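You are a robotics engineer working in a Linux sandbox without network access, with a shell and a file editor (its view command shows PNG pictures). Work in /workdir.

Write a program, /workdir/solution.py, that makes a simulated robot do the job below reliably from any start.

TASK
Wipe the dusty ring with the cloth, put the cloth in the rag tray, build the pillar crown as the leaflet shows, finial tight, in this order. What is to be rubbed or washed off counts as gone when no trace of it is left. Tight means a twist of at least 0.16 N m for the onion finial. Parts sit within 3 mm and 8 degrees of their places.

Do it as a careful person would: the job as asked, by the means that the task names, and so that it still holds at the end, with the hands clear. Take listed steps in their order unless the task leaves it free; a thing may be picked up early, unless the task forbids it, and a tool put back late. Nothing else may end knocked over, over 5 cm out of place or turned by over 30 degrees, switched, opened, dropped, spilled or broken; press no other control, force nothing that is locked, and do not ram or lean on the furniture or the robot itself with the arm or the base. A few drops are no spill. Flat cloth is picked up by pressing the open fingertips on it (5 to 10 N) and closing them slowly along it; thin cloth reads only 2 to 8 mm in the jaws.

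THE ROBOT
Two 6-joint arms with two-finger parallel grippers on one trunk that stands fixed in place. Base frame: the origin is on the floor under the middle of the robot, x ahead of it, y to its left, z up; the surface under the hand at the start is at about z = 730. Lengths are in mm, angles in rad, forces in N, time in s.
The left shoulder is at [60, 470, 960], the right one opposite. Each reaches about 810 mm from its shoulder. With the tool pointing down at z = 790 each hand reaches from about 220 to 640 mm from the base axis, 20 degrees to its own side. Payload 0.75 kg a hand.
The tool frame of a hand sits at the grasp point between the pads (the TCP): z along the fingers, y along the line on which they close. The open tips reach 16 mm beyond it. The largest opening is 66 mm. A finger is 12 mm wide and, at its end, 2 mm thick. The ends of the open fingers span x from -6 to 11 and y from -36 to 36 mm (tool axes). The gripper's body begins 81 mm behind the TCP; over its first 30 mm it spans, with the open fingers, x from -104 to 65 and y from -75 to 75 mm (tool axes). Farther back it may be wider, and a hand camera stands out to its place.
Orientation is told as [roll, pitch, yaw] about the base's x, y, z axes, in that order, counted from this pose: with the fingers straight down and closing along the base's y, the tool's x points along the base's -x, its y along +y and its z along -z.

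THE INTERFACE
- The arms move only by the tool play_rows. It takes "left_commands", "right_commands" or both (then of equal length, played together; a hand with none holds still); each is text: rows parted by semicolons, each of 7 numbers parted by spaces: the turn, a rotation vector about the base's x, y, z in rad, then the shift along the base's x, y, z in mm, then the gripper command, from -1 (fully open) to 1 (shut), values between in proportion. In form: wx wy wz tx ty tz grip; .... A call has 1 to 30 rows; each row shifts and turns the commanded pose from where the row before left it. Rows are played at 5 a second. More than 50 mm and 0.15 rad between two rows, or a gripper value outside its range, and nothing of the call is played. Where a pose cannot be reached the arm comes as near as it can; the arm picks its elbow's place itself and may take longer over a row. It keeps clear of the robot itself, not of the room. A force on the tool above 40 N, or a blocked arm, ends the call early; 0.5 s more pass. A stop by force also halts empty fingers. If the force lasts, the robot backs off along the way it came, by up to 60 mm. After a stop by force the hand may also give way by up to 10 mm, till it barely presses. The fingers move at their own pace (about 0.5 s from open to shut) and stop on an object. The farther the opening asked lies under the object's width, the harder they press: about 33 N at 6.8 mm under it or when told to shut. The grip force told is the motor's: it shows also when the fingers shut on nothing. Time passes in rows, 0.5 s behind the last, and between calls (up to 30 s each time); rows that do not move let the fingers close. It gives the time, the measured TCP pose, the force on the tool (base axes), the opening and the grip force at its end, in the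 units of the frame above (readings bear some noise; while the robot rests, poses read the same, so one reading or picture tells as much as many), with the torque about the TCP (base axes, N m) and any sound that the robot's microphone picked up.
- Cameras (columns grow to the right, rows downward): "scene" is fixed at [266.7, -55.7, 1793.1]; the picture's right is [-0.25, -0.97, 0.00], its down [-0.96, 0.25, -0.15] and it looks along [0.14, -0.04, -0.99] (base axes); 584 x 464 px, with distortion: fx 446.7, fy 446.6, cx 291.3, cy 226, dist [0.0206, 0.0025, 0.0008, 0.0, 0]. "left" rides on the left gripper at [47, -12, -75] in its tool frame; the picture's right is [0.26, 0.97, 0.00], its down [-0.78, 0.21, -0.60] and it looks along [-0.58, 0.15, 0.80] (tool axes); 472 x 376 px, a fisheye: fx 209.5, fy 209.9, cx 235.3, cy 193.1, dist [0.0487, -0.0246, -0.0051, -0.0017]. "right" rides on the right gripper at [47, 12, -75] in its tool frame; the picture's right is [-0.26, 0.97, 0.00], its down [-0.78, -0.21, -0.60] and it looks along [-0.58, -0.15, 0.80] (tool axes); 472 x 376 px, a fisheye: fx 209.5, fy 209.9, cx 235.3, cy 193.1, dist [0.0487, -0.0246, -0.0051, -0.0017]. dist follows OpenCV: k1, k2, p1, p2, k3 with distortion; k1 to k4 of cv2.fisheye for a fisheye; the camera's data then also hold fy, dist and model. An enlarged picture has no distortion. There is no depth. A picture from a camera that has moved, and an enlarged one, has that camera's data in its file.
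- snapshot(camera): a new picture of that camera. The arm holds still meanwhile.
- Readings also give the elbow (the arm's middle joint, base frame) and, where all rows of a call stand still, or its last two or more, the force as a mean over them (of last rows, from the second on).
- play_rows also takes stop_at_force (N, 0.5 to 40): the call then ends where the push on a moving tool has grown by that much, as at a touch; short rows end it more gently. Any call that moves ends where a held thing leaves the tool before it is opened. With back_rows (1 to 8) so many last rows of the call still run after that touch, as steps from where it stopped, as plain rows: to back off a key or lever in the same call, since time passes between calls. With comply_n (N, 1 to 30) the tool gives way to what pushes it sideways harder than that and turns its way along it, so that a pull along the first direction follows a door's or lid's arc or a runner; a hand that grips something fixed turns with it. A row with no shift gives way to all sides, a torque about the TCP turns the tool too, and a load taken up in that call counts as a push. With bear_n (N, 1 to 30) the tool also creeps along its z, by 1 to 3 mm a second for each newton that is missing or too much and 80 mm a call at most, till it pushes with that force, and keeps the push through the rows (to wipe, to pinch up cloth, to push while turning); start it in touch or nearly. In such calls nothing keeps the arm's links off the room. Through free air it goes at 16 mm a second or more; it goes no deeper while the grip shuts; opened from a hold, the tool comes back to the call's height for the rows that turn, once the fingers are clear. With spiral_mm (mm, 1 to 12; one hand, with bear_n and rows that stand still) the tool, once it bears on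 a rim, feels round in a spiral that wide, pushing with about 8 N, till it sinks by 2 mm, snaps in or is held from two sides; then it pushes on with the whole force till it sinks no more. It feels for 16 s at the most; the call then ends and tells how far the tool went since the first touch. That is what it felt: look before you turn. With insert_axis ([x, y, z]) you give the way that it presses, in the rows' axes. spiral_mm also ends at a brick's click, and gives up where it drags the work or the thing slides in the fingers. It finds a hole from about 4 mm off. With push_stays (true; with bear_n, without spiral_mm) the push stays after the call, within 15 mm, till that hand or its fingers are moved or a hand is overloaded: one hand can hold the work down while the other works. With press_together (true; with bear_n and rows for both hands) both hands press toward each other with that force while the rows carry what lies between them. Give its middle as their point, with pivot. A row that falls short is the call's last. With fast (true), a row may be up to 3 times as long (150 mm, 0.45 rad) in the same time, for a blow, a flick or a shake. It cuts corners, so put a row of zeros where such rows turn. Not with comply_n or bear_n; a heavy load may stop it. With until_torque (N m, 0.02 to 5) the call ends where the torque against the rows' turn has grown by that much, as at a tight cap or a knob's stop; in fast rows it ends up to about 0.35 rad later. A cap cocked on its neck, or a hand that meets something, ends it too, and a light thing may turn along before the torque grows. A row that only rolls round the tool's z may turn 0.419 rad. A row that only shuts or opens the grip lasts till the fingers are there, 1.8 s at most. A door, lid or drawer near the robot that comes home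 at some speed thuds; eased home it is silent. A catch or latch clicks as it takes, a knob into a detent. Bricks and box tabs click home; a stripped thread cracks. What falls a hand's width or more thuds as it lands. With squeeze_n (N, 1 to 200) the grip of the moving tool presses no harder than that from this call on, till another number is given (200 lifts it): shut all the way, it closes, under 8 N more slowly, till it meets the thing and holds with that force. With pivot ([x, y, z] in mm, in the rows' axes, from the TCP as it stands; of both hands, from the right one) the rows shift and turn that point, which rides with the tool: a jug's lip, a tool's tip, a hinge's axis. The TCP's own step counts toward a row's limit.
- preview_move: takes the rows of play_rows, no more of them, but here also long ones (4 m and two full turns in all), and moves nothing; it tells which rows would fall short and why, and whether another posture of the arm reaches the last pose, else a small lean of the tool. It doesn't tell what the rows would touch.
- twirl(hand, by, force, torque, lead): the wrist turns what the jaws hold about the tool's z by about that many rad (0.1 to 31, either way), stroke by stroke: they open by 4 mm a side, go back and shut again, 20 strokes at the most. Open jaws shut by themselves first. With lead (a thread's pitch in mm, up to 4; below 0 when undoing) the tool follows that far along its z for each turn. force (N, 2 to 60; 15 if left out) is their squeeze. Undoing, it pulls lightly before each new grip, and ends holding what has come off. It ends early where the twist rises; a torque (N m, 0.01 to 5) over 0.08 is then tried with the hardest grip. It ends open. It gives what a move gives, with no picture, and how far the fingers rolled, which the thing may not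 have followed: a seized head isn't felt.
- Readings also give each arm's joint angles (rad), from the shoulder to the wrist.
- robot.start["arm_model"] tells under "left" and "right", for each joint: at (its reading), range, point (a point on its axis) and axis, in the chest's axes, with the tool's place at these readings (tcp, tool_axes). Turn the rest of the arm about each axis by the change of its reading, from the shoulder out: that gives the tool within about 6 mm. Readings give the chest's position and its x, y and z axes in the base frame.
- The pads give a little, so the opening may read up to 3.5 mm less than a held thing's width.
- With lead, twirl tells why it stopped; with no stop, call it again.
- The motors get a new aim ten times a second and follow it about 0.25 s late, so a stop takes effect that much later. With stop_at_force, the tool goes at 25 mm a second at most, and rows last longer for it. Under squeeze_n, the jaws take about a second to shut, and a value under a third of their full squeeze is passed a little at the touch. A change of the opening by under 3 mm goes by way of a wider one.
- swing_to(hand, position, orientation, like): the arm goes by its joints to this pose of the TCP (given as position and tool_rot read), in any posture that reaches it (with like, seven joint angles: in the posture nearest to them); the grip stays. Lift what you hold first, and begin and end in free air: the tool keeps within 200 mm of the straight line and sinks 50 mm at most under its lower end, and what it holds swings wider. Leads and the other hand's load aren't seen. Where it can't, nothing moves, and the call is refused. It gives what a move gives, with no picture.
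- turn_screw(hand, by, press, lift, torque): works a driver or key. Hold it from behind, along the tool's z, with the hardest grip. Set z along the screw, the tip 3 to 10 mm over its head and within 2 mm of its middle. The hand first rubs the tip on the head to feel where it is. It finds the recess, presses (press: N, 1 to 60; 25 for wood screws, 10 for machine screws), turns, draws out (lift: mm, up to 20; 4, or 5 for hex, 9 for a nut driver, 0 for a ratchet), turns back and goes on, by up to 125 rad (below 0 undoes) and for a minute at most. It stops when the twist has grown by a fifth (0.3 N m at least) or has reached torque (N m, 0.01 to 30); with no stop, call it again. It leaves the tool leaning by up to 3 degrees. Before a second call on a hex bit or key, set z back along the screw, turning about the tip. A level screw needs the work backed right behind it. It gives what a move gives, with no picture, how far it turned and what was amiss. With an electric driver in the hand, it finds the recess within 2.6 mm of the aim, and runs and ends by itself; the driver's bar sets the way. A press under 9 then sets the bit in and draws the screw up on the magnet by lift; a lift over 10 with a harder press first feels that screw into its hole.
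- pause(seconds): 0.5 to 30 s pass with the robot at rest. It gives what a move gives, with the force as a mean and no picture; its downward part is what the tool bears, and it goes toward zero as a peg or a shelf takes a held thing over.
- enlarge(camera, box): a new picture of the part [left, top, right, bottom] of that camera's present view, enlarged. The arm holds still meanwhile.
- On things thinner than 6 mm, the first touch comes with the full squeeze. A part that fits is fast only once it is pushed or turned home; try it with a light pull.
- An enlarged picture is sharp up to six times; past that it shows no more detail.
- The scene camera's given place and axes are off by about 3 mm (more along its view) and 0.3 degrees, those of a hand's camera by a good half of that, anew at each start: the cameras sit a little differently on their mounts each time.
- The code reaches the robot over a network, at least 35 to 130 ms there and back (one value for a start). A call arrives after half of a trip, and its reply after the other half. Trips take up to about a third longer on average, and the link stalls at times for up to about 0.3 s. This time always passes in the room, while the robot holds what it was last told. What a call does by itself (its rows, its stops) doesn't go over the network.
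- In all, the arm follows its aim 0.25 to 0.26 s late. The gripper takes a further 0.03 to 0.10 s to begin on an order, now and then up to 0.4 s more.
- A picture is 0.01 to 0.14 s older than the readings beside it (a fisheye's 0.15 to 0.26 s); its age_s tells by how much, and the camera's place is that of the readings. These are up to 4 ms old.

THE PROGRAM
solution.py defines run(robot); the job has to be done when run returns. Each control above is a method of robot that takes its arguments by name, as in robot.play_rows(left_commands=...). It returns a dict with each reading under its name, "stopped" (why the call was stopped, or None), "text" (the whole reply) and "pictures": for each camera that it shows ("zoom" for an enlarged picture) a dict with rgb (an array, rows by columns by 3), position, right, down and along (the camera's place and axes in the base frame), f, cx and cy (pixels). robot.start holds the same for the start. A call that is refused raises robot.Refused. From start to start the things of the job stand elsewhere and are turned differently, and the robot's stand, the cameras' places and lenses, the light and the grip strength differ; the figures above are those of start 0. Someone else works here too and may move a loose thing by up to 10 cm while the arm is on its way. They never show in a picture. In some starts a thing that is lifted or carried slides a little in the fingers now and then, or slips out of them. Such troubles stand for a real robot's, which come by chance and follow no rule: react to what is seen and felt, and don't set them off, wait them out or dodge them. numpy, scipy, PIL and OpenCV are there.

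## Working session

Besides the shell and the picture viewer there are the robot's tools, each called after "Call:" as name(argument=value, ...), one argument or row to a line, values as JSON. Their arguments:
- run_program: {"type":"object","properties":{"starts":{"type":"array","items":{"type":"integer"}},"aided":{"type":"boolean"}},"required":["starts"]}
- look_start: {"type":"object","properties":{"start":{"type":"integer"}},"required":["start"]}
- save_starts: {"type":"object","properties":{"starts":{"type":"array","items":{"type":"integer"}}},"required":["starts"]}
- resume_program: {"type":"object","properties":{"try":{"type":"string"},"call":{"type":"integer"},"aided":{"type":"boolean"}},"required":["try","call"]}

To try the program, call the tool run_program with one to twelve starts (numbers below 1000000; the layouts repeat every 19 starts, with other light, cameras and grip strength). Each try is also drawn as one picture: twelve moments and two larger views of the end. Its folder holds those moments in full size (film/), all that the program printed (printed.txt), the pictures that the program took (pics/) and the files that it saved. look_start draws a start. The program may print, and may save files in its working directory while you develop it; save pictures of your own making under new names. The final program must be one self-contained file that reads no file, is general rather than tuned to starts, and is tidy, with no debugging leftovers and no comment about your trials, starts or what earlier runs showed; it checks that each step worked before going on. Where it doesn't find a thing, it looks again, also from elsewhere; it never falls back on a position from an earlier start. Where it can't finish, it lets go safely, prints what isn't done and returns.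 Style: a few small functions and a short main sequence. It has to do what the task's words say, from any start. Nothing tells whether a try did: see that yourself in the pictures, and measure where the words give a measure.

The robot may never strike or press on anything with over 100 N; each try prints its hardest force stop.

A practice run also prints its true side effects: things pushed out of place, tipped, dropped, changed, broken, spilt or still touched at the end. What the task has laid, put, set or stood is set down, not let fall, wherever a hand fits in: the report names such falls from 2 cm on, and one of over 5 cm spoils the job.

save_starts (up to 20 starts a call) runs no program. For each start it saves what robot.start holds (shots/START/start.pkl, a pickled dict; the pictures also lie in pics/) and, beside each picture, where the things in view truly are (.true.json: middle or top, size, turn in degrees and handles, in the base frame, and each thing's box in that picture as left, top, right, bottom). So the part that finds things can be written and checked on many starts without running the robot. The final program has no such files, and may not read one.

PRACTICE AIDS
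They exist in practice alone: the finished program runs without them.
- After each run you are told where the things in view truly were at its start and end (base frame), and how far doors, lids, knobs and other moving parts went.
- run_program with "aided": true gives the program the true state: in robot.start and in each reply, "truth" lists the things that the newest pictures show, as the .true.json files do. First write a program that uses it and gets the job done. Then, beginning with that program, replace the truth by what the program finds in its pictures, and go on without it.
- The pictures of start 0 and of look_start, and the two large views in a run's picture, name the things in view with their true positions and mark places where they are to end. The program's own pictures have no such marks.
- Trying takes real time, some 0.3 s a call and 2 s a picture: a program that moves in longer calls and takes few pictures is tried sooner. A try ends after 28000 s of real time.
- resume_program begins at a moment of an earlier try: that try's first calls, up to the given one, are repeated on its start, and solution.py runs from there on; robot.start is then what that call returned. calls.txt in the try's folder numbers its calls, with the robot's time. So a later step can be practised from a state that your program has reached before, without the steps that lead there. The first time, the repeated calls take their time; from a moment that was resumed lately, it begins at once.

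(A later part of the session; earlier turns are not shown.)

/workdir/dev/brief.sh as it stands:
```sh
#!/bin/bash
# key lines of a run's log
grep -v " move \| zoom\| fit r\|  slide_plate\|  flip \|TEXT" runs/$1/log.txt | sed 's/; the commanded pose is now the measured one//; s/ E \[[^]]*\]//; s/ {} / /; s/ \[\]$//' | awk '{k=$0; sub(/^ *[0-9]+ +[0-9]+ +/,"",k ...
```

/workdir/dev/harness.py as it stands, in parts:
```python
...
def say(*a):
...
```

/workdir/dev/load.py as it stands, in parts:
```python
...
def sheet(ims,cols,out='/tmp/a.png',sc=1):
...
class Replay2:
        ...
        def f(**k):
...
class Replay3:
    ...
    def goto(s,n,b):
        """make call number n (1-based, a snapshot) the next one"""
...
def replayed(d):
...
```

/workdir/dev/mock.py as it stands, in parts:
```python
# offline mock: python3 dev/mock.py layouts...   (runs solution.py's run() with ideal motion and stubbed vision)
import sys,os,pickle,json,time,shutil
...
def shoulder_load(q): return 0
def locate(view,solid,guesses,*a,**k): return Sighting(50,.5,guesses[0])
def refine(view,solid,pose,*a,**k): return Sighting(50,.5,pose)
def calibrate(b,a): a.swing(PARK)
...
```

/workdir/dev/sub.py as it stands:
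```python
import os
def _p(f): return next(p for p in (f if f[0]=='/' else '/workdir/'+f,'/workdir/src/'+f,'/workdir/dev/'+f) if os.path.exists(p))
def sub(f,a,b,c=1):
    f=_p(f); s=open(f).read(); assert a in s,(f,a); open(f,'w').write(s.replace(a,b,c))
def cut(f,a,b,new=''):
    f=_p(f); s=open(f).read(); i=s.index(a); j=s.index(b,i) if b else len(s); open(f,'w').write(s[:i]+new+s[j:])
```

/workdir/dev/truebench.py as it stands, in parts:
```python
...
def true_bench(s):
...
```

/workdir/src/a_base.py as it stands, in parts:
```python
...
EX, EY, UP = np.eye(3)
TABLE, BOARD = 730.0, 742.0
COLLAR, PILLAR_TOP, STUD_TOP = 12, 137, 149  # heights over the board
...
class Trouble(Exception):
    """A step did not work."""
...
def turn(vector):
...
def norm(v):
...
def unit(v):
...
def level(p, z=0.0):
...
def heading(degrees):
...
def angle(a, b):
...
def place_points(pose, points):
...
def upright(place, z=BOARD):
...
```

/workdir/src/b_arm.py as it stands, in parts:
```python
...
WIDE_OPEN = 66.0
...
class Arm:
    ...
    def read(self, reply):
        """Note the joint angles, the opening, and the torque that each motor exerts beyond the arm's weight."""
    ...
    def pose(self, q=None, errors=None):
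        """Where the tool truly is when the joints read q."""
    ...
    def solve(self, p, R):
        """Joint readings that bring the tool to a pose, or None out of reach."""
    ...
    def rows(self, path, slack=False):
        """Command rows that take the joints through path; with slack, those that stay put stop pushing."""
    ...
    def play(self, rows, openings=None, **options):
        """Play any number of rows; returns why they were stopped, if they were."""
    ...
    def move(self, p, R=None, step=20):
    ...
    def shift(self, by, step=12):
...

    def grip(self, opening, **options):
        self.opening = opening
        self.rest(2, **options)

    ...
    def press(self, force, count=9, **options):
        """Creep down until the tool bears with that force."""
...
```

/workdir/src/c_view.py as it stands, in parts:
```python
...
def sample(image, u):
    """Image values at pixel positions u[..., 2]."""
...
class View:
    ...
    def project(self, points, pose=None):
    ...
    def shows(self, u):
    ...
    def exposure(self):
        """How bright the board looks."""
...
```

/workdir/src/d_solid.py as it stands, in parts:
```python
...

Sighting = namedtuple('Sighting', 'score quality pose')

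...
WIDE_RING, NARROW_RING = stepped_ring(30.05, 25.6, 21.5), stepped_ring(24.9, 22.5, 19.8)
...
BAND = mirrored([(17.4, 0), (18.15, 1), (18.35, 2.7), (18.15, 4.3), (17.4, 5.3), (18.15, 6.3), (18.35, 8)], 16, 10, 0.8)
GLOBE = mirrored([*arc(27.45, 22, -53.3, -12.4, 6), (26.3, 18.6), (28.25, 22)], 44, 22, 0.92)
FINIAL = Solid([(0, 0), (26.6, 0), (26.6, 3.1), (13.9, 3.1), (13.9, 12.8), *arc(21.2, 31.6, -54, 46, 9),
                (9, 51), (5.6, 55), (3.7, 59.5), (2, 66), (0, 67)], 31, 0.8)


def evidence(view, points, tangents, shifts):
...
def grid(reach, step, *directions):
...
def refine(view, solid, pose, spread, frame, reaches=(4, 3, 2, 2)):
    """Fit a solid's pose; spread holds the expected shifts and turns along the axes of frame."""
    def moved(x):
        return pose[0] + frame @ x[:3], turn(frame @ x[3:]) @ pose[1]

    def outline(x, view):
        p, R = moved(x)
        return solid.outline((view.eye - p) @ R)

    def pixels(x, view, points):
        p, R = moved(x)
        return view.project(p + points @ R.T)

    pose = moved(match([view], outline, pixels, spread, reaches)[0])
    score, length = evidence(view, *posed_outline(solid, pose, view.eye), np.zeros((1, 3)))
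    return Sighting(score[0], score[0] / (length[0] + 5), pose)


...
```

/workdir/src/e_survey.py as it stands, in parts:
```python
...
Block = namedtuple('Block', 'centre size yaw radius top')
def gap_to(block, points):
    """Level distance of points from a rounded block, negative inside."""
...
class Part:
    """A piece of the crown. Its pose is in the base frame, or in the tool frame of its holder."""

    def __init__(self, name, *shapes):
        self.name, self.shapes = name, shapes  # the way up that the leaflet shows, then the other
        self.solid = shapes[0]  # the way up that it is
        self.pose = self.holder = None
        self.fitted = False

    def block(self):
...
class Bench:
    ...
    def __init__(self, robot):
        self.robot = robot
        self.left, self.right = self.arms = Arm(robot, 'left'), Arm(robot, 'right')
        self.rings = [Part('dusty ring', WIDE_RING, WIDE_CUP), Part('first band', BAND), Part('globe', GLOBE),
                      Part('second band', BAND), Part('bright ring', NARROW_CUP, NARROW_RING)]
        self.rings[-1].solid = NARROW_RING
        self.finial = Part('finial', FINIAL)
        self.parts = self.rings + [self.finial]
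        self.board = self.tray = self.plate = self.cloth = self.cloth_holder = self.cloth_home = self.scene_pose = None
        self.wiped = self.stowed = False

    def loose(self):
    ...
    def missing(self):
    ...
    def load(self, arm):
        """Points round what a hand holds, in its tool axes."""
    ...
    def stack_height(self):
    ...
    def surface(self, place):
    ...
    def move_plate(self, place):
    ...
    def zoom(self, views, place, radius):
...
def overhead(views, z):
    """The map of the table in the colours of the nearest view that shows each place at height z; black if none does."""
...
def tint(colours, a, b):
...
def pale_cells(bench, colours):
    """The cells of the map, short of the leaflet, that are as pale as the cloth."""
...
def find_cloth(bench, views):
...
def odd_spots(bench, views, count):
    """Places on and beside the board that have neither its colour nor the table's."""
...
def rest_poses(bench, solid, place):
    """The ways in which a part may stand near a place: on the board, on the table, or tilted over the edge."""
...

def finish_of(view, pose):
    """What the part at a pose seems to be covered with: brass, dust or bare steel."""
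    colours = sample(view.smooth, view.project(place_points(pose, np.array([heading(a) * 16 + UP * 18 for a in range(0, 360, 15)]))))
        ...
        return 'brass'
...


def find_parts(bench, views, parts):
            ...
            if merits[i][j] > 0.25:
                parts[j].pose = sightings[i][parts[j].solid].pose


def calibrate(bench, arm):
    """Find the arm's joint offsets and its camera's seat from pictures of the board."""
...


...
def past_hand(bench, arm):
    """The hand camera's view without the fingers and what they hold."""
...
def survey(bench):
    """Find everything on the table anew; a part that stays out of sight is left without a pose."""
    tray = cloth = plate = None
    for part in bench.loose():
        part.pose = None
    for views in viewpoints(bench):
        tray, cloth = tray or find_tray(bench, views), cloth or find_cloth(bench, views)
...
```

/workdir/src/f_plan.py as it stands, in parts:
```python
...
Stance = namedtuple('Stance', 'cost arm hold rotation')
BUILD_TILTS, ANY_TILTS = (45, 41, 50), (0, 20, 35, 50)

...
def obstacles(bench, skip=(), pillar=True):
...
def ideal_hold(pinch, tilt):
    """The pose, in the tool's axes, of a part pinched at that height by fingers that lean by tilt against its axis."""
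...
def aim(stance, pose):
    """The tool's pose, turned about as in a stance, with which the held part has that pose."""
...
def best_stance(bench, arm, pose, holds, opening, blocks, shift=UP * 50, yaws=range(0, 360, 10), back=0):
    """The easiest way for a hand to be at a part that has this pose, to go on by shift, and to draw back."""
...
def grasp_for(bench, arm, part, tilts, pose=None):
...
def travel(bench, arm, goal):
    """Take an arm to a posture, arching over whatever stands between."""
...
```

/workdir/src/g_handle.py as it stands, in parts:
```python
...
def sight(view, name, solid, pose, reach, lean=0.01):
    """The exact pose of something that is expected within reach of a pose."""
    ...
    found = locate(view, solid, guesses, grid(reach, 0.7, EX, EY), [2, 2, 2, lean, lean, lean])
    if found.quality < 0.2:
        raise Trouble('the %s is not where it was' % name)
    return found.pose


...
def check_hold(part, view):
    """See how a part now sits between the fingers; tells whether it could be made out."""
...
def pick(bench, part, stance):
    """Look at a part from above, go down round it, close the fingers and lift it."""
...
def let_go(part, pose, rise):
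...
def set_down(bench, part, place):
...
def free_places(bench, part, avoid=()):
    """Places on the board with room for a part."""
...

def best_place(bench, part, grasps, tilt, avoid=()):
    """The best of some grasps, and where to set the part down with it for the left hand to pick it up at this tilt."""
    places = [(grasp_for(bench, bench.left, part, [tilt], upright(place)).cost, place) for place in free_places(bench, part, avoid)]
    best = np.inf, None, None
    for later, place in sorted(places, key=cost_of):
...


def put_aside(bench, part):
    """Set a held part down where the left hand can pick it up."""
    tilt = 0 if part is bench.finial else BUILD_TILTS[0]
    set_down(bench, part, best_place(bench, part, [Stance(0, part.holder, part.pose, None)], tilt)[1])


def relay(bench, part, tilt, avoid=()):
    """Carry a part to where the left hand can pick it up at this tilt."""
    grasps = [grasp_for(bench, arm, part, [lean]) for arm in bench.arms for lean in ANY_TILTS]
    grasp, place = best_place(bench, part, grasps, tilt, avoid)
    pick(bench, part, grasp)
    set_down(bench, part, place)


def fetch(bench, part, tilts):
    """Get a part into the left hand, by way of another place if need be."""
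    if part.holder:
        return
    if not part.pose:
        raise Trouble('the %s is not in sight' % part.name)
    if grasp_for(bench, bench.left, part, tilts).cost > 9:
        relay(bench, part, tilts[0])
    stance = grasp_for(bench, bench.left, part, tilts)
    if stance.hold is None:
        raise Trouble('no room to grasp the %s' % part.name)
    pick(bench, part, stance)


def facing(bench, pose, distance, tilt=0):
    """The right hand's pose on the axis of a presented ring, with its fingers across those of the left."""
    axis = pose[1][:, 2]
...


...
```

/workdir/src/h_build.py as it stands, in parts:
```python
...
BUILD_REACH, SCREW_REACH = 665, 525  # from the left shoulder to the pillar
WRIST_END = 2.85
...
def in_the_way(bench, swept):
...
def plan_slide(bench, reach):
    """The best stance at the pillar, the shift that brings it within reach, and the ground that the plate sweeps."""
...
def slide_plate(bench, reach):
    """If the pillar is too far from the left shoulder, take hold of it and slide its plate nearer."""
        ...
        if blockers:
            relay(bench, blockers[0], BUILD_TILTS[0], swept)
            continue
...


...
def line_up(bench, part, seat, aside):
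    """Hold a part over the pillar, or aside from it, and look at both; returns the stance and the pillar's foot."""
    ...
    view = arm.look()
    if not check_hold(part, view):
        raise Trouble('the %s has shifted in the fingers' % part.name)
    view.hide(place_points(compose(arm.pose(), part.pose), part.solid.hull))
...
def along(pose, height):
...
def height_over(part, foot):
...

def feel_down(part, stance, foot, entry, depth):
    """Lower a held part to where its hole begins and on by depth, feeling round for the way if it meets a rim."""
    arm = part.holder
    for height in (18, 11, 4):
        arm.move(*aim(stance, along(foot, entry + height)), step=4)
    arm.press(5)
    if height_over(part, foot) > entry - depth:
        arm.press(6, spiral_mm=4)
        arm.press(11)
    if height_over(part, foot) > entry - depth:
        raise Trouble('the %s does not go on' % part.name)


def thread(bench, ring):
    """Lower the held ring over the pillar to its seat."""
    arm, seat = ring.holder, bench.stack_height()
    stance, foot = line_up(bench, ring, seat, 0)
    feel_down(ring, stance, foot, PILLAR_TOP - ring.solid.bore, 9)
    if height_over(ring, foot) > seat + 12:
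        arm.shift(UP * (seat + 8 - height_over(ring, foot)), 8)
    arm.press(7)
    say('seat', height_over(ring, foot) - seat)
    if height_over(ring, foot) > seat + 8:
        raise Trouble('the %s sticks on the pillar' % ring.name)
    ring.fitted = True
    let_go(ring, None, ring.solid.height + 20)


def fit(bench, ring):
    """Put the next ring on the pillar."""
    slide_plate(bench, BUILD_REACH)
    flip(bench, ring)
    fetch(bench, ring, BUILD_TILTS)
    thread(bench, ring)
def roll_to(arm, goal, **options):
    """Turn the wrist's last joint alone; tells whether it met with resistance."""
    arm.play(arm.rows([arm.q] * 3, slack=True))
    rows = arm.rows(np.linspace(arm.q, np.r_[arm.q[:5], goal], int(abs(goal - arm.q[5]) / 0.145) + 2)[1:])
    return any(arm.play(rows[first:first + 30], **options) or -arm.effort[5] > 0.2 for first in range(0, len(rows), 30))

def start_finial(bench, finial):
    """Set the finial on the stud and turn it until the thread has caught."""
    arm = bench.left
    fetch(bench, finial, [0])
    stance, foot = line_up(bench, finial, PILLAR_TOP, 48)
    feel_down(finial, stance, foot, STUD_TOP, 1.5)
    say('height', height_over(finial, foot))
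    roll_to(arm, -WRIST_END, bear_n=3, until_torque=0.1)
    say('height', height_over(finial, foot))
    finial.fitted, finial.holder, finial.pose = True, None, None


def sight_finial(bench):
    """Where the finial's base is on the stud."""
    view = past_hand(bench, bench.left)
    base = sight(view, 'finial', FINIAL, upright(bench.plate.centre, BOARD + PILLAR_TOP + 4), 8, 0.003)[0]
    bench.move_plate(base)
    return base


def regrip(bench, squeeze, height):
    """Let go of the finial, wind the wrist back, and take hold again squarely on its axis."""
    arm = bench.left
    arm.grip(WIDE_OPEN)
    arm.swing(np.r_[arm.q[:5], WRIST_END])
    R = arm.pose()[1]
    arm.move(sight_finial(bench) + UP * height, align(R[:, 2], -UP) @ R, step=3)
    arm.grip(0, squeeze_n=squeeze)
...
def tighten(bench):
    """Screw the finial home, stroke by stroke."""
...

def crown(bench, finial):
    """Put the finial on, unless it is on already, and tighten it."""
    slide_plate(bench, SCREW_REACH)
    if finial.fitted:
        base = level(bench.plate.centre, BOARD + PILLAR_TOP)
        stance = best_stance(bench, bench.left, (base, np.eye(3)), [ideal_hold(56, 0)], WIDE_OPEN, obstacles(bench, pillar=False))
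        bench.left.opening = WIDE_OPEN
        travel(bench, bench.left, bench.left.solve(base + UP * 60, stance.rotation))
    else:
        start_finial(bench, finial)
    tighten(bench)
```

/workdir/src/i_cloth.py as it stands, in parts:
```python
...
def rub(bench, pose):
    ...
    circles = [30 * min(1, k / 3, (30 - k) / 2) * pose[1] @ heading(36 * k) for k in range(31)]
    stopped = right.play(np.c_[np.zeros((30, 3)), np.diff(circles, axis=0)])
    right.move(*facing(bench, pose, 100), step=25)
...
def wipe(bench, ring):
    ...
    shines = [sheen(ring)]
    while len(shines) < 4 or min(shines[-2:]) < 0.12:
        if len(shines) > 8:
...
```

```bash
cd /workdir && cp -r src /tmp/src_bak_ctx9 && cat dev/truebench.py | head -40; cat > /tmp/cpu.py <<'E'
import pickle,sys,numpy as np
for r in sys.argv[1:]:
    s,l=pickle.load(open('/workdir/runs/%s/rec.pkl'%r,'rb'))
    t=0; mv=0; gap=0; pics=0; big=[]
    for i,(n,k,o) in enumerate(l):
        t1=o.get('t',t)
        if n=='play_rows':
            c=k.get('left_commands') or k.get('right_commands'); d=len(c.split(';'))*.2+.6
            mv+=d; g=t1-t-d; gap+=g
            if g>4: big.append((i+1,round(g)))
        else: pics+=1; gap+=t1-t
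        t=t1
    print(r,'t',t,'rows time',round(mv),'rest',round(gap),'pics',pics,'calls',len(l)); print(big)
E
python3 /tmp/cpu.py 040_start22 040_start19; tail -1 runs/040_start*/log.txt
```

```text
exec(open('/workdir/dev/load.py').read())
import time
def true_bench(s):
    b=Bench(Fake(s)); T=truth_at(s); g=lambda n:[t for t in T if n in t['name']]
    B={}
    for k in [s]+[x for x in range(300,360) if x%19==s]:
        for c in ['scene','left','right']:
            for th in json.load(open(f'shots/{k}/pics/000_{c}.true.json'))['things']:
                if 'centre' in th: B.setdefault(th['name'],{})[tuple(th['centre'])]=th
    g=lambda n:[t for k in B if n in k for t in B[k].values()]
    yaw=lambda t:np.radians(t.get('turn',t.get('yaw_deg',t.get('turn_deg',0))))
    t=g('board')[0]; b.board=Block(level(t['centre']),BOARD_SIZE,np.pi/2,0,BOARD)
    t=g('tray')[0]; b.tray=Block(level(t['centre']),TRAY_SIZE,yaw(t),0,767)
    t=g('plate')[0]; b.plate=Block(level(t['centre']),PLATE_SIZE,yaw(t),0,752)
    t=g('cloth')[0]; b.cloth=Block(level(t['centre']),(170,170),0,0,770)
    for p,t in zip(b.parts,[g('dusty')[0],g('band')[0],g('globe')[0],g('band')[-1],g('bright')[0],g('finial')[0]]): p.pose=upright(t['centre'])
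    return b
if __name__=='__main__':
  print(truth_at(0)[0])
  for s in range(19):
    b=true_bench(s); o=[]; t0=time.time()
    for p in b.rings:
        st=grasp_for(b,b.left,p,BUILD_TILTS); o.append('%4.1f'%st.cost)
        if p is b.rings[4]: o.append('R%4.1f'%grasp_for(b,b.right,p,BUILD_TILTS).cost)
        seat=b.stack_height()
        blocks = [block for block in obstacles(b,p) if norm(level(block.centre - b.plate.centre)) > 5]
        st=best_stance(b,b.left,upright(b.plate.centre,BOARD+seat),[st.hold or ideal_hold(p,45)],opening_for(p),blocks,164-seat); o.append('(%4.1f)'%st.cost)
        p.fitted=True; p.pose=upright(b.plate.centre,BOARD+seat)
    print(s,round(norm(level(b.plate.centre-b.left.shoulder))),*o,'fin R %.1f'%grasp_for(b,b.right,b.finial,ANY_TILTS).cost,round(time.time()-t0,1))
040_start22 t 1219.4 rows time 915 rest 305 pics 184 calls 522
[(42, 34), (75, 14), (98, 12), (162, 11), (176, 4), (185, 6), (240, 9), (295, 7), (333, 6), (373, 7), (399, 8), (445, 5), (454, 6), (463, 5), (472, 5), (490, 6)]
040_start19 t 876.7 rows time 634 rest 243 pics 154 calls 389
[(42, 18), (124, 14), (128, 5), (153, 8), (194, 4), (223, 9), (251, 8), (274, 4), (286, 4), (302, 8), (321, 8), (340, 9), (359, 8), (378, 7)]tail: option used in invalid context -- 1
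```

```bash
cd /workdir && cat > /tmp/e1.py <<'E'
exec(open('/workdir/dev/sub.py').read())
# parts know their grasp tilts
sub('e_survey.py','''    def __init__(self, name, *shapes):
        self.name, self.shapes = name, shapes  # the way up that the leaflet shows, then the other
        self.solid = shapes[0]  # the way up that it is
        self.pose = self.holder = None
        self.fitted = False
''','''    def __init__(self, name, *shapes, tilts=(45, 41, 50)):
        self.name, self.shapes = name, shapes  # the way up that the leaflet shows, then the other
        self.solid = shapes[0]  # the way up that it is
        self.tilts = tilts  # the leans of the fingers against its axis with which it can be fitted
        self.pose = self.holder = None
        self.fitted = False

    def held_well(self):
        return min(self.tilts) - 5 < angle(self.pose[1][:, 2], -UP) < max(self.tilts) + 7
''')
sub('e_survey.py',"Part('finial', FINIAL)","Part('finial', FINIAL, tilts=(0,))")
sub('f_plan.py',"BUILD_TILTS, ANY_TILTS = (45, 41, 50), (0, 20, 35, 50)","ANY_TILTS = (0, 20, 35, 50)")
sub('g_handle.py',"    if found.quality < 0.2:\n        raise Trouble('the %s is not where it was' % name)","    if found.quality < 0.1:\n        raise Trouble('the %s is not where it was' % name)")
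sub('g_handle.py',"    if found.quality < 0.2:\n        raise Trouble('the right hand","    if found.quality < 0.12:\n        raise Trouble('the right hand")
sub('g_handle.py','''def best_place(bench, part, grasps, tilt, avoid=()):
    """The best of some grasps, and where to set the part down with it for the left hand to pick it up at this tilt."""
    places = [(grasp_for(bench, bench.left, part, [tilt], upright(place)).cost, place) for place in free_places(bench, part, avoid)]
''','''def best_place(bench, part, grasps, avoid=()):
    """The best of some grasps, and where to set the part down with it for the left hand to pick it up."""
    places = [(grasp_for(bench, bench.left, part, part.tilts[:1], upright(place)).cost, place)
              for place in free_places(bench, part, avoid)]
''')
cut('g_handle.py','def put_aside','def facing','''def put_aside(bench, part):
    """Set a held part down where the left hand can pick it up."""
    set_down(bench, part, best_place(bench, part, [Stance(0, part.holder, part.pose, None)])[1])


def relay(bench, part, avoid=()):
    """Carry a part to where the left hand can pick it up."""
    grasps = [grasp_for(bench, arm, part, [tilt]) for arm in bench.arms for tilt in ANY_TILTS]
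    grasp, place = best_place(bench, part, grasps, avoid)
    pick(bench, part, grasp)
    set_down(bench, part, place)


def fetch(bench, part):
    """Get a part well into the left hand, by way of another place if need be."""
    if part.holder and part.held_well():
        return
    if part.holder:
        put_aside(bench, part)
    if not part.pose:
        raise Trouble('the %s is not in sight' % part.name)
    if grasp_for(bench, bench.left, part, part.tilts).cost > 9:
        relay(bench, part)
    stance = grasp_for(bench, bench.left, part, part.tilts)
    if stance.hold is None:
        raise Trouble('no room to grasp the %s' % part.name)
    pick(bench, part, stance)


''')
sub('g_handle.py',"fetch(bench, ring, BUILD_TILTS)","fetch(bench, ring)")
sub('h_build.py',"fetch(bench, ring, BUILD_TILTS)","fetch(bench, ring)")
sub('h_build.py',"relay(bench, blockers[0], BUILD_TILTS[0], swept)","relay(bench, blockers[0], swept)")
sub('h_build.py',"    if not check_hold(part, view):\n","    if not (check_hold(part, view) and part.held_well()):\n")
cut('h_build.py','def feel_down','def fit(','''def feel_down(part, stance, foot, entry, depth):
    """Lower a held part to where its hole begins, feeling round for the way if it meets a rim; tells whether it sank by depth."""
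    arm, height = part.holder, 20
    while height > 2:
        p, R = aim(stance, along(foot, entry + height))
        arm.move(p, R, step=4)
        if height < 10 and norm(level(arm.pose()[0] - p)) < 1:
            break
        height = min(height, height_over(part, foot) - entry) - 4
    arm.press(5)
    if height_over(part, foot) > entry - depth:
        arm.press(6, spiral_mm=4)
        arm.press(11)
    return height_over(part, foot) < entry - depth


def thread(bench, ring):
    """Lower the held ring over the pillar to its seat."""
    arm, seat = ring.holder, bench.stack_height()
    stance, foot = line_up(bench, ring, seat, 0)
    if not feel_down(ring, stance, foot, PILLAR_TOP - ring.solid.bore, 9):
        raise Trouble('the %s does not go on' % ring.name)
    if height_over(ring, foot) > seat + 12:
        arm.shift(UP * (seat + 8 - height_over(ring, foot)), 8)
    arm.press(7)
    say('seat', height_over(ring, foot) - seat)
    if abs(height_over(ring, foot) - seat) > 8:
        raise Trouble('the %s does not find its seat' % ring.name)
    ring.fitted = True
    let_go(ring, None, ring.solid.height + 20)


''')
sub('b_arm.py','''    def grip(self, opening''','''    def relax(self):
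        self.play(self.rows([self.q] * 3, slack=True))

    def grip(self, opening''')
sub('h_build.py',"    arm.play(arm.rows([arm.q] * 3, slack=True))\n","    arm.relax()\n")
cut('h_build.py','def start_finial','def regrip','''def start_finial(bench, finial):
    """Set the finial on the stud, turn it, and try with a light pull whether the thread has caught."""
    arm = bench.left
    fetch(bench, finial)
    stance, foot = line_up(bench, finial, PILLAR_TOP, 48)
    feel_down(finial, stance, foot, STUD_TOP, 2.5)
    say('height', height_over(finial, foot))
    roll_to(arm, -WRIST_END, bear_n=3, until_torque=0.1)
    low = height_over(finial, foot)
    arm.shift(UP * 14, 4)
    say('height', low, height_over(finial, foot))
    if height_over(finial, foot) > low + 7:
        raise Trouble('the thread has not caught')
    arm.relax()
    finial.holder = finial.pose = None


def sight_finial(bench):
    """Where the finial's base is on the stud."""
    bench.finial.fitted = False
    base = sight(past_hand(bench, bench.left), 'finial', FINIAL, upright(bench.plate.centre, BOARD + PILLAR_TOP + 4), 8, 0.003)[0]
    bench.finial.fitted = True
    bench.move_plate(base)
    return base


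''')
cut('h_build.py','def crown',None,'''def crown(bench, finial):
    """Put the finial on, unless it is no longer on the table, and tighten it."""
    slide_plate(bench, SCREW_REACH)
    if finial.pose:
        start_finial(bench, finial)
    else:
        base = level(bench.plate.centre, BOARD + PILLAR_TOP)
        stance = best_stance(bench, bench.left, (base, np.eye(3)), [ideal_hold(56, 0)], WIDE_OPEN, obstacles(bench, pillar=False))
        if stance.hold is None:
            raise Trouble('the pillar is out of reach')
        bench.left.opening = WIDE_OPEN
        travel(bench, bench.left, bench.left.solve(base + UP * 60, stance.rotation))
    tighten(bench)


''')
sub('i_cloth.py',"min(shines[-2:]) < 0.12","min(shines[-2:]) < 0.08")
sub('i_cloth.py',"    stopped = right.play(","    right.play(")
E
python3 /tmp/e1.py && grep -n "BUILD_TILTS" src/*.py; bash dev/brief.sh 040_start22 | sed -n 1,45p
```

```text
   1     5 calibrate left
  14    38 calibrate right
  27    71 survey
  41    80 slide_plate 665
  51   140 wipe dusty ring
  51   140   present dusty ring
  51   140     relay dusty ring 45
  51   140       pick dusty ring cost 1.0 right tilt 20 az 80
  53   148         TROUBLE the dusty ring is not where it was
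  53   148 take_stock
  60   167   survey
  79   192 wipe dusty ring
  79   192   present dusty ring
  79   192     relay dusty ring 45
  79   192       TROUBLE no way to bring the dusty ring to the left hand
  79   192 take_stock
  85   210   survey
 101   234 wipe dusty ring
 101   234   present dusty ring
 101   234     relay dusty ring 45
 101   234       pick dusty ring cost 0.1 left tilt 20 az -40
 111   253       set_down dusty ring [358.9 -10.5   0. ]
 116   263         press 3 went [ 1.4 -2.7  0. ] w 58.8
 118   266     pick dusty ring cost 1.9 left tilt 45 az -0
 134   301   pick_cloth
 136   304     cloth [ 526.2 -386.3    0. ] [ 536.8 -401.7    0. ]
 168   372   shines [ 2.  4. 29. 25.]
 168   372 stow_cloth
 168   372   lay_cloth 
 175   394   tray [ 385.  -172.5    0. ] Block(centre=array([ 385. , -172.5,    0. ]), size=(160, 160), yaw=np.float64(0.0), radius=0, top=767.0) Bloc
 175   394 fit dusty ring
 175   394   thread dusty ring
 184   421     press 5 went [ 0.2 -0.4 -3.1] w 58.3
 185   429     press 6 {'spiral_mm': 4} went [ -1.5   1.1 -85.6] w 58.3 ['the left tool went since the first touch: [-1.2, 1.0, -85.4]']
 186   432     press 11 went [  1.3  -1.4 -15.7] w 58.3
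 187   434     press 7 went [ 0.1 -0.1  0. ] w 58.3
 187   434     seat 1.8071909144299525
 189   437 fit first band
 189   437   pick first band cost 1.9 left tilt 45 az -151
 200   457   thread first band
 209   478     press 5 went [ -0.7   1.  -27.3] w 34.9
 211   483     press 7 went [ 1.4 -1.2 -7.4] w 34.8
 211   483     seat -0.8780215864729826
 213   486 fit globe
 213   486   pick globe cost 1.7 left tilt 40 az -71
```

```bash
cd /workdir && cat > /tmp/r1.py <<'E'
exec(open('/workdir/dev/load.py').read())
b=replayed('runs/040_start22'); R=b.robot
print([ (i+1,R.log[i][1]['camera']) for i in R.snaps if i<110])
for n in (30,63,88):
    n=next(i+1 for i in R.snaps if i+1>=n-3)
    R.goto(n,b); 
    try: survey(b)
    except Exception as e: print('EXC',repr(e))
    print('survey from',n,'to',R.snaps[R.k-1]+1)
    for p in b.parts: print(p.name,p.pose and p.pose[0], p.pose and p.pose[1][:,2])
    print(b.plate.centre,b.tray.centre,b.cloth.centre)
    print([(t['name'],t['centre']) for t in R.log[R.snaps[R.k-1]][2]['truth'] if 'centre' in t])
    print('grasp',[[round(grasp_for(b,a,b.rings[0],[t]).cost,1) for t in ANY_TILTS] for a in b.arms])
E
python3 /tmp/r1.py
```

```text
[(3, 'left'), (5, 'left'), (7, 'left'), (9, 'left'), (11, 'left'), (13, 'left'), (16, 'right'), (18, 'right'), (20, 'right'), (22, 'right'), (24, 'right'), (26, 'right'), (30, 'left'), (31, 'right'), (44, 'right'), (51, 'right'), (53, 'right'), (63, 'left'), (64, 'right'), (77, 'scene'), (88, 'left'), (89, 'right'), (100, 'scene'), (103, 'left'), (105, 'left'), (110, 'left')]
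survey from 30 to 31
dusty ring [417.87 -40.72 739.94] [-0.   -0.01  1.  ]
first band [447.67 141.13 742.27] [-0.  0.  1.]
globe [578.1  181.7  743.65] [-0.01 -0.01  1.  ]
second band [314.26 131.67 741.97] [-0.01  0.01  1.  ]
bright ring [625.65 100.51 741.61] [ 0.01 -0.02  1.  ]
finial [ 534.49 -236.11  741.77] [0. 0. 1.]
[ 601.5 -122.     0. ] [ 385.  -172.5    0. ] [ 494.6  -389.64    0.  ]
[('cloth', [552.0, -411.0, 741.0]), ('dusty ring', [417.0, -51.0, 754.0]), ('pillar plate', [598.0, -131.0, 816.0]), ('brass band', [313.0, 121.0, 750.0]), ('ribbed globe', [578.0, 172.0, 764.0]), ('brass band', [446.0, 130.0, 750.0]), ('bright ring', [625.0, 90.0, 754.0]), ('onion finial', [532.0, -245.0, 775.0]), ('rag tray', [383.0, -180.0, 754.0]), ('green job board', [463.0, 10.0, 736.0])]
grasp [[inf, np.float64(5.2), np.float64(2.5), np.float64(2.4)], [inf, np.float64(0.4), np.float64(6.3), inf]]
survey from 63 to 77
dusty ring [396.05  34.7  739.17] [ 0.   -0.01  1.  ]
first band [446.04 142.37 741.34] [ 0. -0.  1.]
globe [579.63 183.64 743.22] [-0.02 -0.02  1.  ]
second band [313.26 132.92 741.73] [-0.  0.  1.]
bright ring [625.82  98.61 742.45] [-0.01 -0.    1.  ]
finial [ 533.08 -233.04  740.87] [ 0. -0.  1.]
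[513.  39.   0.] [ 385.  -172.5    0. ] [ 496.57 -391.26    0.  ]
[('cloth', [552.0, -411.0, 741.0]), ('dusty ring', [395.0, 23.0, 754.0]), ('pillar plate', [512.0, 28.0, 816.0]), ('brass band', [313.0, 121.0, 750.0]), ('ribbed globe', [578.0, 172.0, 764.0]), ('brass band', [446.0, 130.0, 750.0]), ('bright ring', [625.0, 90.0, 754.0]), ('onion finial', [532.0, -245.0, 775.0])]
grasp [[inf, inf, inf, inf], [inf, inf, inf, inf]]
survey from 88 to 100
dusty ring [396.55  33.64 739.72] [0. 0. 1.]
first band [446.99 141.5  742.01] [-0.  0.  1.]
globe [580.51 184.08 742.64] [-0.02 -0.02  1.  ]
second band [313.76 132.24 742.01] [-0.01  0.01  1.  ]
bright ring [625.83  98.62 742.45] [-0.01 -0.    1.  ]
finial [ 533.81 -234.95  741.68] [-0.01 -0.    1.  ]
[513.  39.   0.] [ 385.  -172.5    0. ] [ 526.54 -386.58    0.  ]
[('cloth', [552.0, -411.0, 741.0]), ('dusty ring', [395.0, 23.0, 754.0]), ('pillar plate', [512.0, 28.0, 816.0]), ('brass band', [313.0, 121.0, 750.0]), ('ribbed globe', [578.0, 172.0, 764.0]), ('brass band', [446.0, 130.0, 750.0]), ('bright ring', [625.0, 90.0, 754.0]), ('onion finial', [532.0, -245.0, 775.0])]
grasp [[inf, np.float64(0.1), inf, inf], [inf, np.float64(1.1), inf, inf]]
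```

```bash
cd /workdir && cat > /tmp/r2.py <<'E'
exec(open('/workdir/dev/load.py').read())
b=replayed('runs/040_start22'); R=b.robot
ims=[]
for n,arms in ((30,b.arms),(88,b.arms),(136,[b.right])):
    R.goto(n,b); views=[past_hand(b,a) for a in arms]
    c=overhead(views,BOARD+10); p=pale_cells(b,c)
    im=np.clip(c[...,::-1]*1.1,0,255).astype(np.uint8).copy()
    cs,_=cv2.findContours(p,cv2.RETR_LIST,cv2.CHAIN_APPROX_NONE); cv2.drawContours(im,cs,-1,(255,0,255),1)
    ims.append(cv2.resize(im[::-1,::-1],None,fx=1.3,fy=1.3)); ims.append(views[-1].rgb[...,::-1].astype(np.uint8)); print(find_cloth(b,views))
sheet(ims,2)
E
python3 /tmp/r2.py
```

```text
Block(centre=array([ 494.6 , -389.64,    0.  ]), size=(74.99998474121094, 149.99996948242188), yaw=np.float64(0.0), radius=0, top=765.0)
Block(centre=array([ 526.54, -386.58,    0.  ]), size=(157.49996948242188, 149.99996948242188), yaw=np.float64(0.0), radius=0, top=765.0)
Block(centre=array([ 536.78, -401.75,    0.  ]), size=(142.5765380859375, 159.22433471679688), yaw=np.float64(1.5232132281242874), radius=0, top=765.0)
```

View /tmp/a.png

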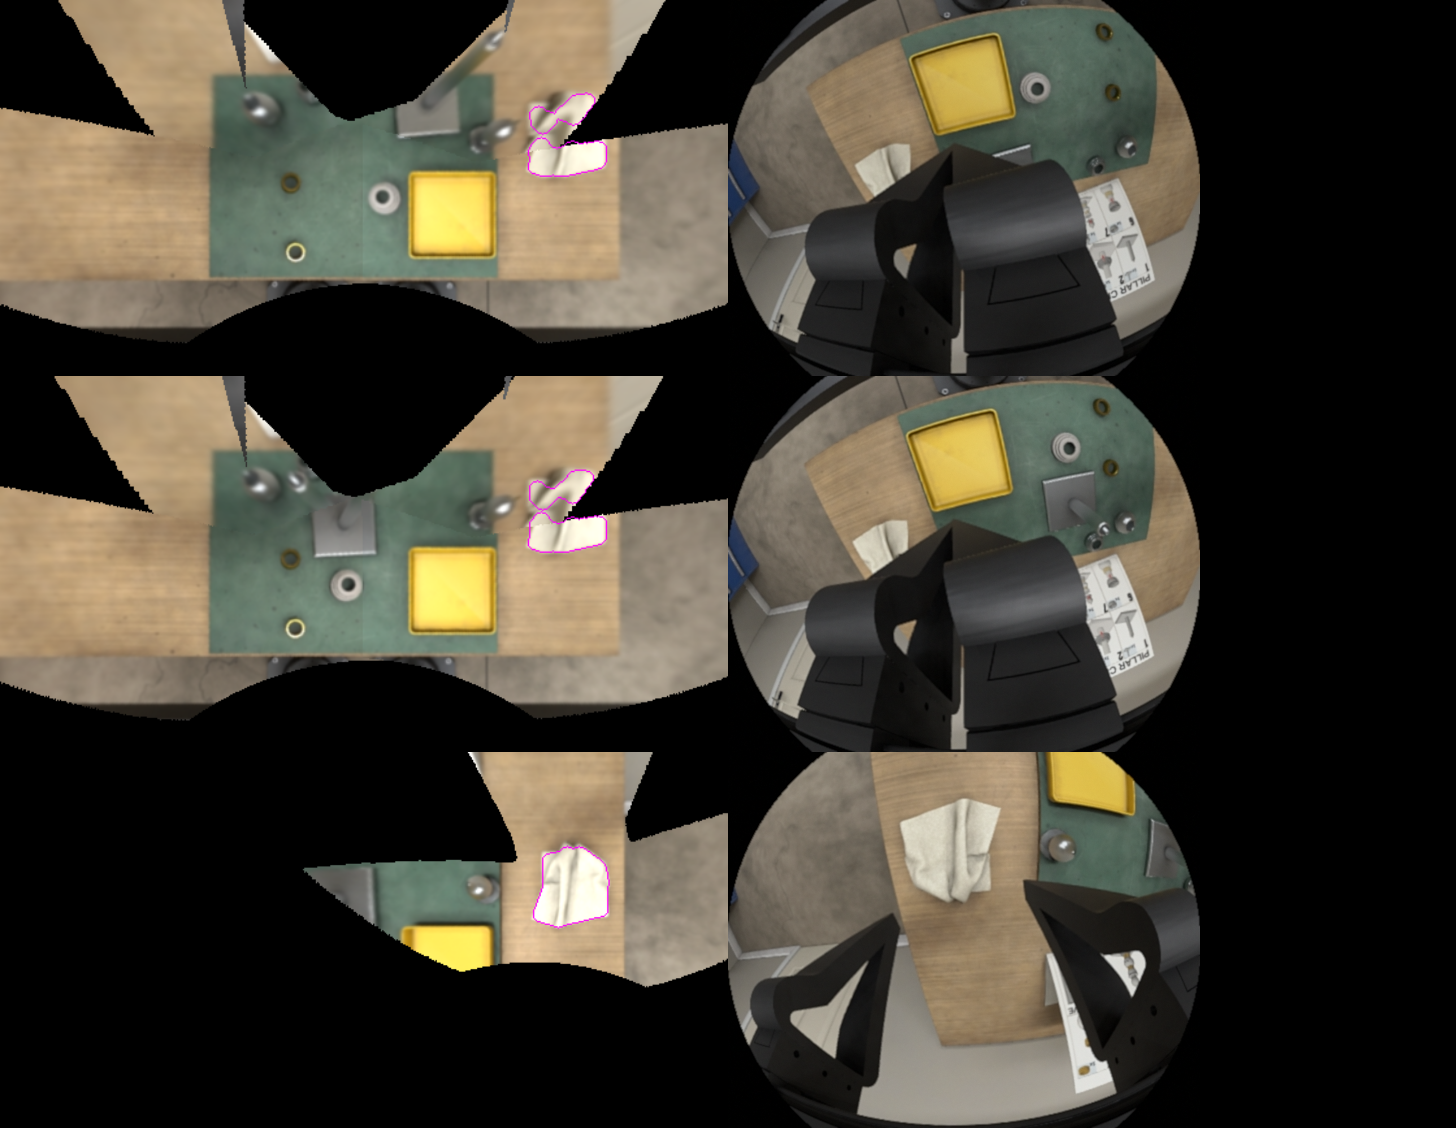

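```bash
cd /workdir && cat > /tmp/e2.py <<'E'
exec(open('/workdir/dev/sub.py').read())
sub('f_plan.py',"ANY_TILTS = (0, 20, 35, 50)","ANY_TILTS = (5, 20, 35, 50)")
sub('e_survey.py',"                parts[j].pose = sightings[i][parts[j].solid].pose\n","""                p, R = sightings[i][parts[j].solid].pose
                parts[j].pose = upright(p, BOARD if p[2] > TABLE + 6 else TABLE) if R[2, 2] > 0.99 else (p, R)
""")
E
python3 /tmp/e2.py; cat > /tmp/mc.py <<'E'
import sys
exec(open('/workdir/dev/truebench.py').read().split("if __name__")[0])
rng=np.random.default_rng(int(sys.argv[1]))
def ok(b,p):
    if grasp_for(b,b.left,p,p.tilts).cost<=9: return 'direct'
    g=[grasp_for(b,a,p,[t]) for a in b.arms for t in ANY_TILTS]
    c=min(x.cost for x in g)
    return 'relay' if c<9 else 'hard' if c<np.inf else 'NONE'
from collections import Counter
C=Counter()
for s in map(int,sys.argv[2:]):
    b=true_bench(s)
    def slide(reach):
        while norm(level(b.plate.centre-b.left.shoulder))>reach+8:
            st,sh,sw=plan_slide(b,reach); bl=in_the_way(b,sw)
            if bl:
                g=[grasp_for(b,a,bl[0],[t]) for a in b.arms for t in ANY_TILTS]; bl[0].pose=upright(best_place(b,bl[0],g,sw)[1])
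            else: b.move_plate(b.plate.centre+sh)
    slide(BUILD_REACH)
    for p in b.parts:
        if p is b.finial: slide(SCREW_REACH)
        home=p.pose; res=[ok(b,p)]; n=0
        for k in range(200):
            pl=home[0]+heading(rng.uniform(0,360))*rng.uniform(50,100)
            if gap_to(b.board,pl)>-p.solid.radius or min(gap_to(x,pl) for x in obstacles(b,[p])[4:])<p.solid.radius+12: continue
            p.pose=upright(pl); r=ok(b,p); res.append(r); C[r]+=1; n+=1
            if r in('NONE',): print('  ',s,p.name,r,pl[:2].round(),'plate',b.plate.centre[:2].round(),'d',norm(level(pl-b.plate.centre)).round(),'near',[(q.name[:6],int(norm(level(pl-q.pose[0])))) for q in b.loose() if q is not p and norm(level(pl-q.pose[0]))<110],'tray',gap_to(b.tray,pl).round(),flush=True)
            if n>=8: break
        if res[0] in('hard','NONE'): print(s,p.name,'HOME',res[0])
        p.pose=None; p.fitted=True
        if p is b.rings[0]: b.cloth=Block(b.tray.centre,(160,160),b.tray.yaw,0,777)
print(C)
E
(timeout 560 python3 /tmp/mc.py 1 0 1 2 3 4 5 6 7 8 > /tmp/mc1.txt 2>&1 &) ; timeout 560 python3 /tmp/mc.py 2 9 10 11 12 13 14 15 16 17 18 > /tmp/mc2.txt 2>&1; cat /tmp/mc1.txt /tmp/mc2.txt
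```

```text
   3 bright ring NONE [632.  35.] plate [514.  37.] d 118.0 near [] tray 216.0
   3 bright ring NONE [612.   3.] plate [514.  37.] d 104.0 near [] tray 181.0
   3 bright ring NONE [629.  -6.] plate [514.  37.] d 123.0 near [] tray 191.0
Counter({'direct': 362, 'relay': 67, 'NONE': 3})
   18 bright ring NONE [606.  -9.] plate [569. 166.] d 178.0 near [('finial', 78)] tray 143.0
   18 bright ring NONE [627.   7.] plate [569. 166.] d 170.0 near [('finial', 104)] tray 164.0
   18 bright ring NONE [624.   3.] plate [569. 166.] d 172.0 near [('finial', 99)] tray 161.0
Counter({'direct': 394, 'relay': 78, 'hard': 5, 'NONE': 3})
```

```bash
cd /workdir && cat > /tmp/e3.py <<'E'
exec(open('/workdir/dev/sub.py').read())
sub('d_solid.py',"Sighting = namedtuple('Sighting', 'score quality pose')","Sighting = namedtuple('Sighting', 'score quality pose solid')")
sub('d_solid.py',"(length[0] + 5), pose)","(length[0] + 5), pose, solid)")
sub('d_solid.py',"(0, 67)], 31, 0.8)\n","(0, 67)], 31, 0.8)\nLYING_TILTS = {BAND: 90, GLOBE: 80, FINIAL: 102}  # degrees from upright, when on their sides\n")
sub('e_survey.py',"        self.fitted = False\n","        self.fitted = self.lost = False\n")
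cut('e_survey.py','def finish_of','def calibrate','''def lying_poses(bench, solid, place):
    """The ways in which a part may lie on its side at a place."""
    if solid not in LYING_TILTS:
        return []
    tilt = np.radians(LYING_TILTS[solid])
    z = bench.surface(place) + (solid.section @ [np.sin(tilt), -np.cos(tilt)]).max()
    turns = [turn(UP * yaw) @ turn(EY * tilt) for yaw in np.radians(range(0, 360, 15))]
    return [(level(place - R[:, 2] * solid.height / 2, z), R) for R in turns]


def fit_part(bench, view, part, spot):
    """The best Sighting of a part at a spot; one that was lost may be any way up."""
    found = []
    for solid in part.shapes if part.lost else [part.solid]:
        guesses = rest_poses(bench, solid, spot) + lying_poses(bench, solid, spot) * part.lost
        lean = 0.1 if part.lost else 0.03
        found.append(locate(view, solid, guesses, grid(24, 1.2, EX, EY), [2, 2, 1, lean, lean, lean], tries=2))
    return max(found, key=lambda f: f.score)


def finish_of(view, pose):
    """What the part at a pose seems to be covered with: brass, dust or bare steel."""
    rim = np.array([heading(a) * 16 + UP * 18 for a in range(0, 360, 15)])
    colours = sample(view.smooth, view.project(place_points(pose, rim)))
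    if np.median(tint(colours, 0, 2)) > 0.17:
        return 'brass'
    return 'dust' if np.median(colours.sum(1)) > 1.35 * view.exposure() else 'steel'


def find_parts(bench, views, parts):
    """Tell parts apart by fitting each one's shape at each odd spot."""
    finishes = {BAND: 'brass', WIDE_RING: 'steel' if bench.wiped else 'dust'}
    sightings, merits = [], []
    for spot in odd_spots(bench, views, len(parts) + 3) if parts else ():
        view = bench.zoom(views, spot, 85)
        fits = [fit_part(bench, view, part, spot) for part in parts]
        finish = finish_of(view, max(fits, key=lambda fit: fit.quality).pose)
        sightings.append(fits)
        merits.append([fit.quality - 0.12 * (finish != finishes.get(fit.solid, 'steel')) for fit in fits])
    if merits:
        for i, j in zip(*linear_sum_assignment(np.maximum(merits, 0.2), maximize=True)):
            if merits[i][j] > 0.25:
                (p, R), parts[j].solid = sightings[i][j][2:]
                parts[j].pose = upright(p, BOARD if p[2] > TABLE + 6 else TABLE) if R[2, 2] > 0.99 else (p, R)


''')
sub('e_survey.py',"""    for part in bench.loose():
        part.pose = None
""","""    for part in bench.missing():
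        part.lost = bench.plate is not None
    for part in bench.loose():
        part.pose = None
""")
sub('dev/mock.py',"Sighting(50,.5,guesses[0])","Sighting(50,.5,guesses[0],solid)")
sub('dev/mock.py',"Sighting(50,.5,pose)","Sighting(50,.5,pose,solid)")
E
python3 /tmp/e3.py; python3 - <<'E'
exec(open('/workdir/dev/load.py').read())
from scipy.spatial import ConvexHull
for S in (GLOBE,FINIAL,BAND,WIDE_RING,NARROW_RING):
    P=np.vstack([S.section,S.section*[-1,1]]); h=ConvexHull(P); V=P[h.vertices]; 
    out=[]
    for a,b in zip(V,np.roll(V,-1,0)):
        n=unit(b-a)[::-1]*[1,-1]
        if n[0]>=0: out.append((round(np.degrees(np.arctan2(n[0],-n[1]))),round(norm(b-a),1)))
    print(S.height,out)
E
python3 /tmp/r1.py 2>&1 | grep -v "^\[(" | head -30
```

```text
44.0 [(180, np.float64(32.8)), (0, np.float64(32.8)), (40, np.float64(3.9)), (50, np.float64(3.9)), (56, np.float64(4.0)), (66, np.float64(3.9)), (73, np.float64(3.9)), (76, np.float64(6.1)), (104, np.float64(6.1)), (107, np.float64(3.9)), (114, np.float64(3.9)), (124, np.float64(4.0)), (130, np.float64(3.9)), (140, np.float64(3.9))]
67.0 [(0, np.float64(53.2)), (90, np.float64(3.1)), (100, np.float64(32.1)), (105, np.float64(4.7)), (117, np.float64(4.6)), (125, np.float64(27.6)), (153, np.float64(2.2))]
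16.0 [(180, np.float64(34.8)), (0, np.float64(34.8)), (53, np.float64(1.2)), (83, np.float64(1.7)), (90, np.float64(10.6)), (97, np.float64(1.7)), (127, np.float64(1.2))]
24.0 [(0, np.float64(60.1)), (90, np.float64(12.1)), (126, np.float64(14.7)), (180, np.float64(43.0))]
24.0 [(0, np.float64(49.8)), (90, np.float64(12.1)), (111, np.float64(6.6)), (115, np.float64(6.4)), (180, np.float64(39.6))]
survey from 30 to 31
dusty ring [417.87 -40.72 742.  ] [0. 0. 1.]
first band [447.67 141.13 742.  ] [0. 0. 1.]
globe [578.1 181.7 742. ] [0. 0. 1.]
second band [314.26 131.67 742.  ] [0. 0. 1.]
bright ring [625.65 100.51 742.  ] [0. 0. 1.]
finial [ 534.49 -236.11  742.  ] [0. 0. 1.]
[ 601.5 -122.     0. ] [ 385.  -172.5    0. ] [ 494.6  -389.64    0.  ]
grasp [[inf, np.float64(5.0), np.float64(1.5), np.float64(2.4)], [np.float64(1.8), np.float64(0.4), np.float64(2.2), np.float64(4.3)]]
survey from 63 to 77
dusty ring [396.05  34.7  742.  ] [0. 0. 1.]
first band [446.04 142.37 742.  ] [0. 0. 1.]
globe [579.63 183.64 742.  ] [0. 0. 1.]
second band [313.26 132.92 742.  ] [0. 0. 1.]
bright ring [625.82  98.61 742.  ] [0. 0. 1.]
finial [ 533.08 -233.04  742.  ] [0. 0. 1.]
[513.  39.   0.] [ 385.  -172.5    0. ] [ 496.57 -391.26    0.  ]
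grasp [[np.float64(2.1), np.float64(0.1), np.float64(1.3), np.float64(2.2)], [inf, np.float64(1.0), np.float64(1.0), np.float64(2.4)]]
survey from 88 to 100
dusty ring [396.55  33.64 742.  ] [0. 0. 1.]
first band [446.99 141.5  742.  ] [0. 0. 1.]
globe [580.51 184.08 742.  ] [0. 0. 1.]
second band [313.76 132.24 742.  ] [0. 0. 1.]
bright ring [625.83  98.62 742.  ] [0. 0. 1.]
finial [ 533.81 -234.95  742.  ] [0. 0. 1.]
[513.  39.   0.] [ 385.  -172.5    0. ] [ 526.54 -386.58    0.  ]
grasp [[np.float64(2.3), np.float64(0.1), np.float64(1.3), np.float64(2.1)], [inf, np.float64(1.0), np.float64(1.0), np.float64(2.4)]]
```

```bash
cd /workdir && sed -i 's/GLOBE: 80/GLOBE: 76/' src/d_solid.py && cat > /tmp/r3.py <<'E'
exec(open('/workdir/dev/load.py').read())
import re
ims=[]
for run in ('040_start22','040_start19','040_start23'):
    b=replayed('runs/'+run); R=b.robot
    n=int([l for l in open('runs/%s/log.txt'%run) if ' cloth [' in l][0].split()[0])
    for k in [i+1 for i in R.snaps if i+1>=n][:3]:
        R.goto(k,b); v=past_hand(b,b.right); im=v.rgb[...,::-1].astype(np.uint8).copy()
        p=b.right.pose()[0]; P=level(p,735)+grid(50,25,EX,EY)
        for u in v.project(P): cv2.circle(im,tuple(int(x) for x in u),2,(255,0,255) if v.shows(u) else (0,0,255),-1)
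        c=find_cloth(b,[v]); print(run,k,p,c and (c.centre,np.round(c.size)),[t['centre'] for t in R.log[k-1][2]['truth'] if t['name']=='cloth'])
        ims.append(im)
sheet(ims,3)
E
python3 /tmp/r3.py
```

```text
040_start22 136 [ 526.51 -385.32  999.58] (array([ 536.78, -401.75,    0.  ]), array([143., 159.])) [[552.0, -411.0, 741.0]]
040_start22 138 [ 536.54 -401.66  817.41] (array([ 525.59, -404.65,    0.  ]), array([123., 149.])) [[552.0, -411.0, 741.0]]
040_start22 140 [ 536.26 -402.38  763.18] (array([ 506.09, -402.36,    0.  ]), array([ 79., 132.])) [[552.0, -411.0, 741.0]]
040_start19 60 [ 523.44 -390.61 1001.04] (array([ 530.5 , -408.54,    0.  ]), array([142., 155.])) [[552.0, -411.0, 741.0]]
040_start19 62 [ 530.21 -409.11  821.57] (array([ 514.81, -410.01,    0.  ]), array([110., 142.])) [[552.0, -411.0, 741.0]]
040_start19 64 [ 528.9  -409.64  762.74] (array([ 496.59, -408.26,    0.  ]), array([ 71., 127.])) [[552.0, -411.0, 741.0]]
040_start23 60 [ 472.09 -311.4  1003.03] (array([ 480.99, -316.3 ,    0.  ]), array([143., 157.])) [[502.0, -311.0, 741.0]]
040_start23 62 [ 480.48 -316.35  815.96] (array([ 480.21, -316.29,    0.  ]), array([133., 157.])) [[502.0, -311.0, 741.0]]
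040_start23 64 [ 479.99 -316.81  764.84] (array([ 466.29, -313.18,    0.  ]), array([127., 141.])) [[502.0, -311.0, 741.0]]
```

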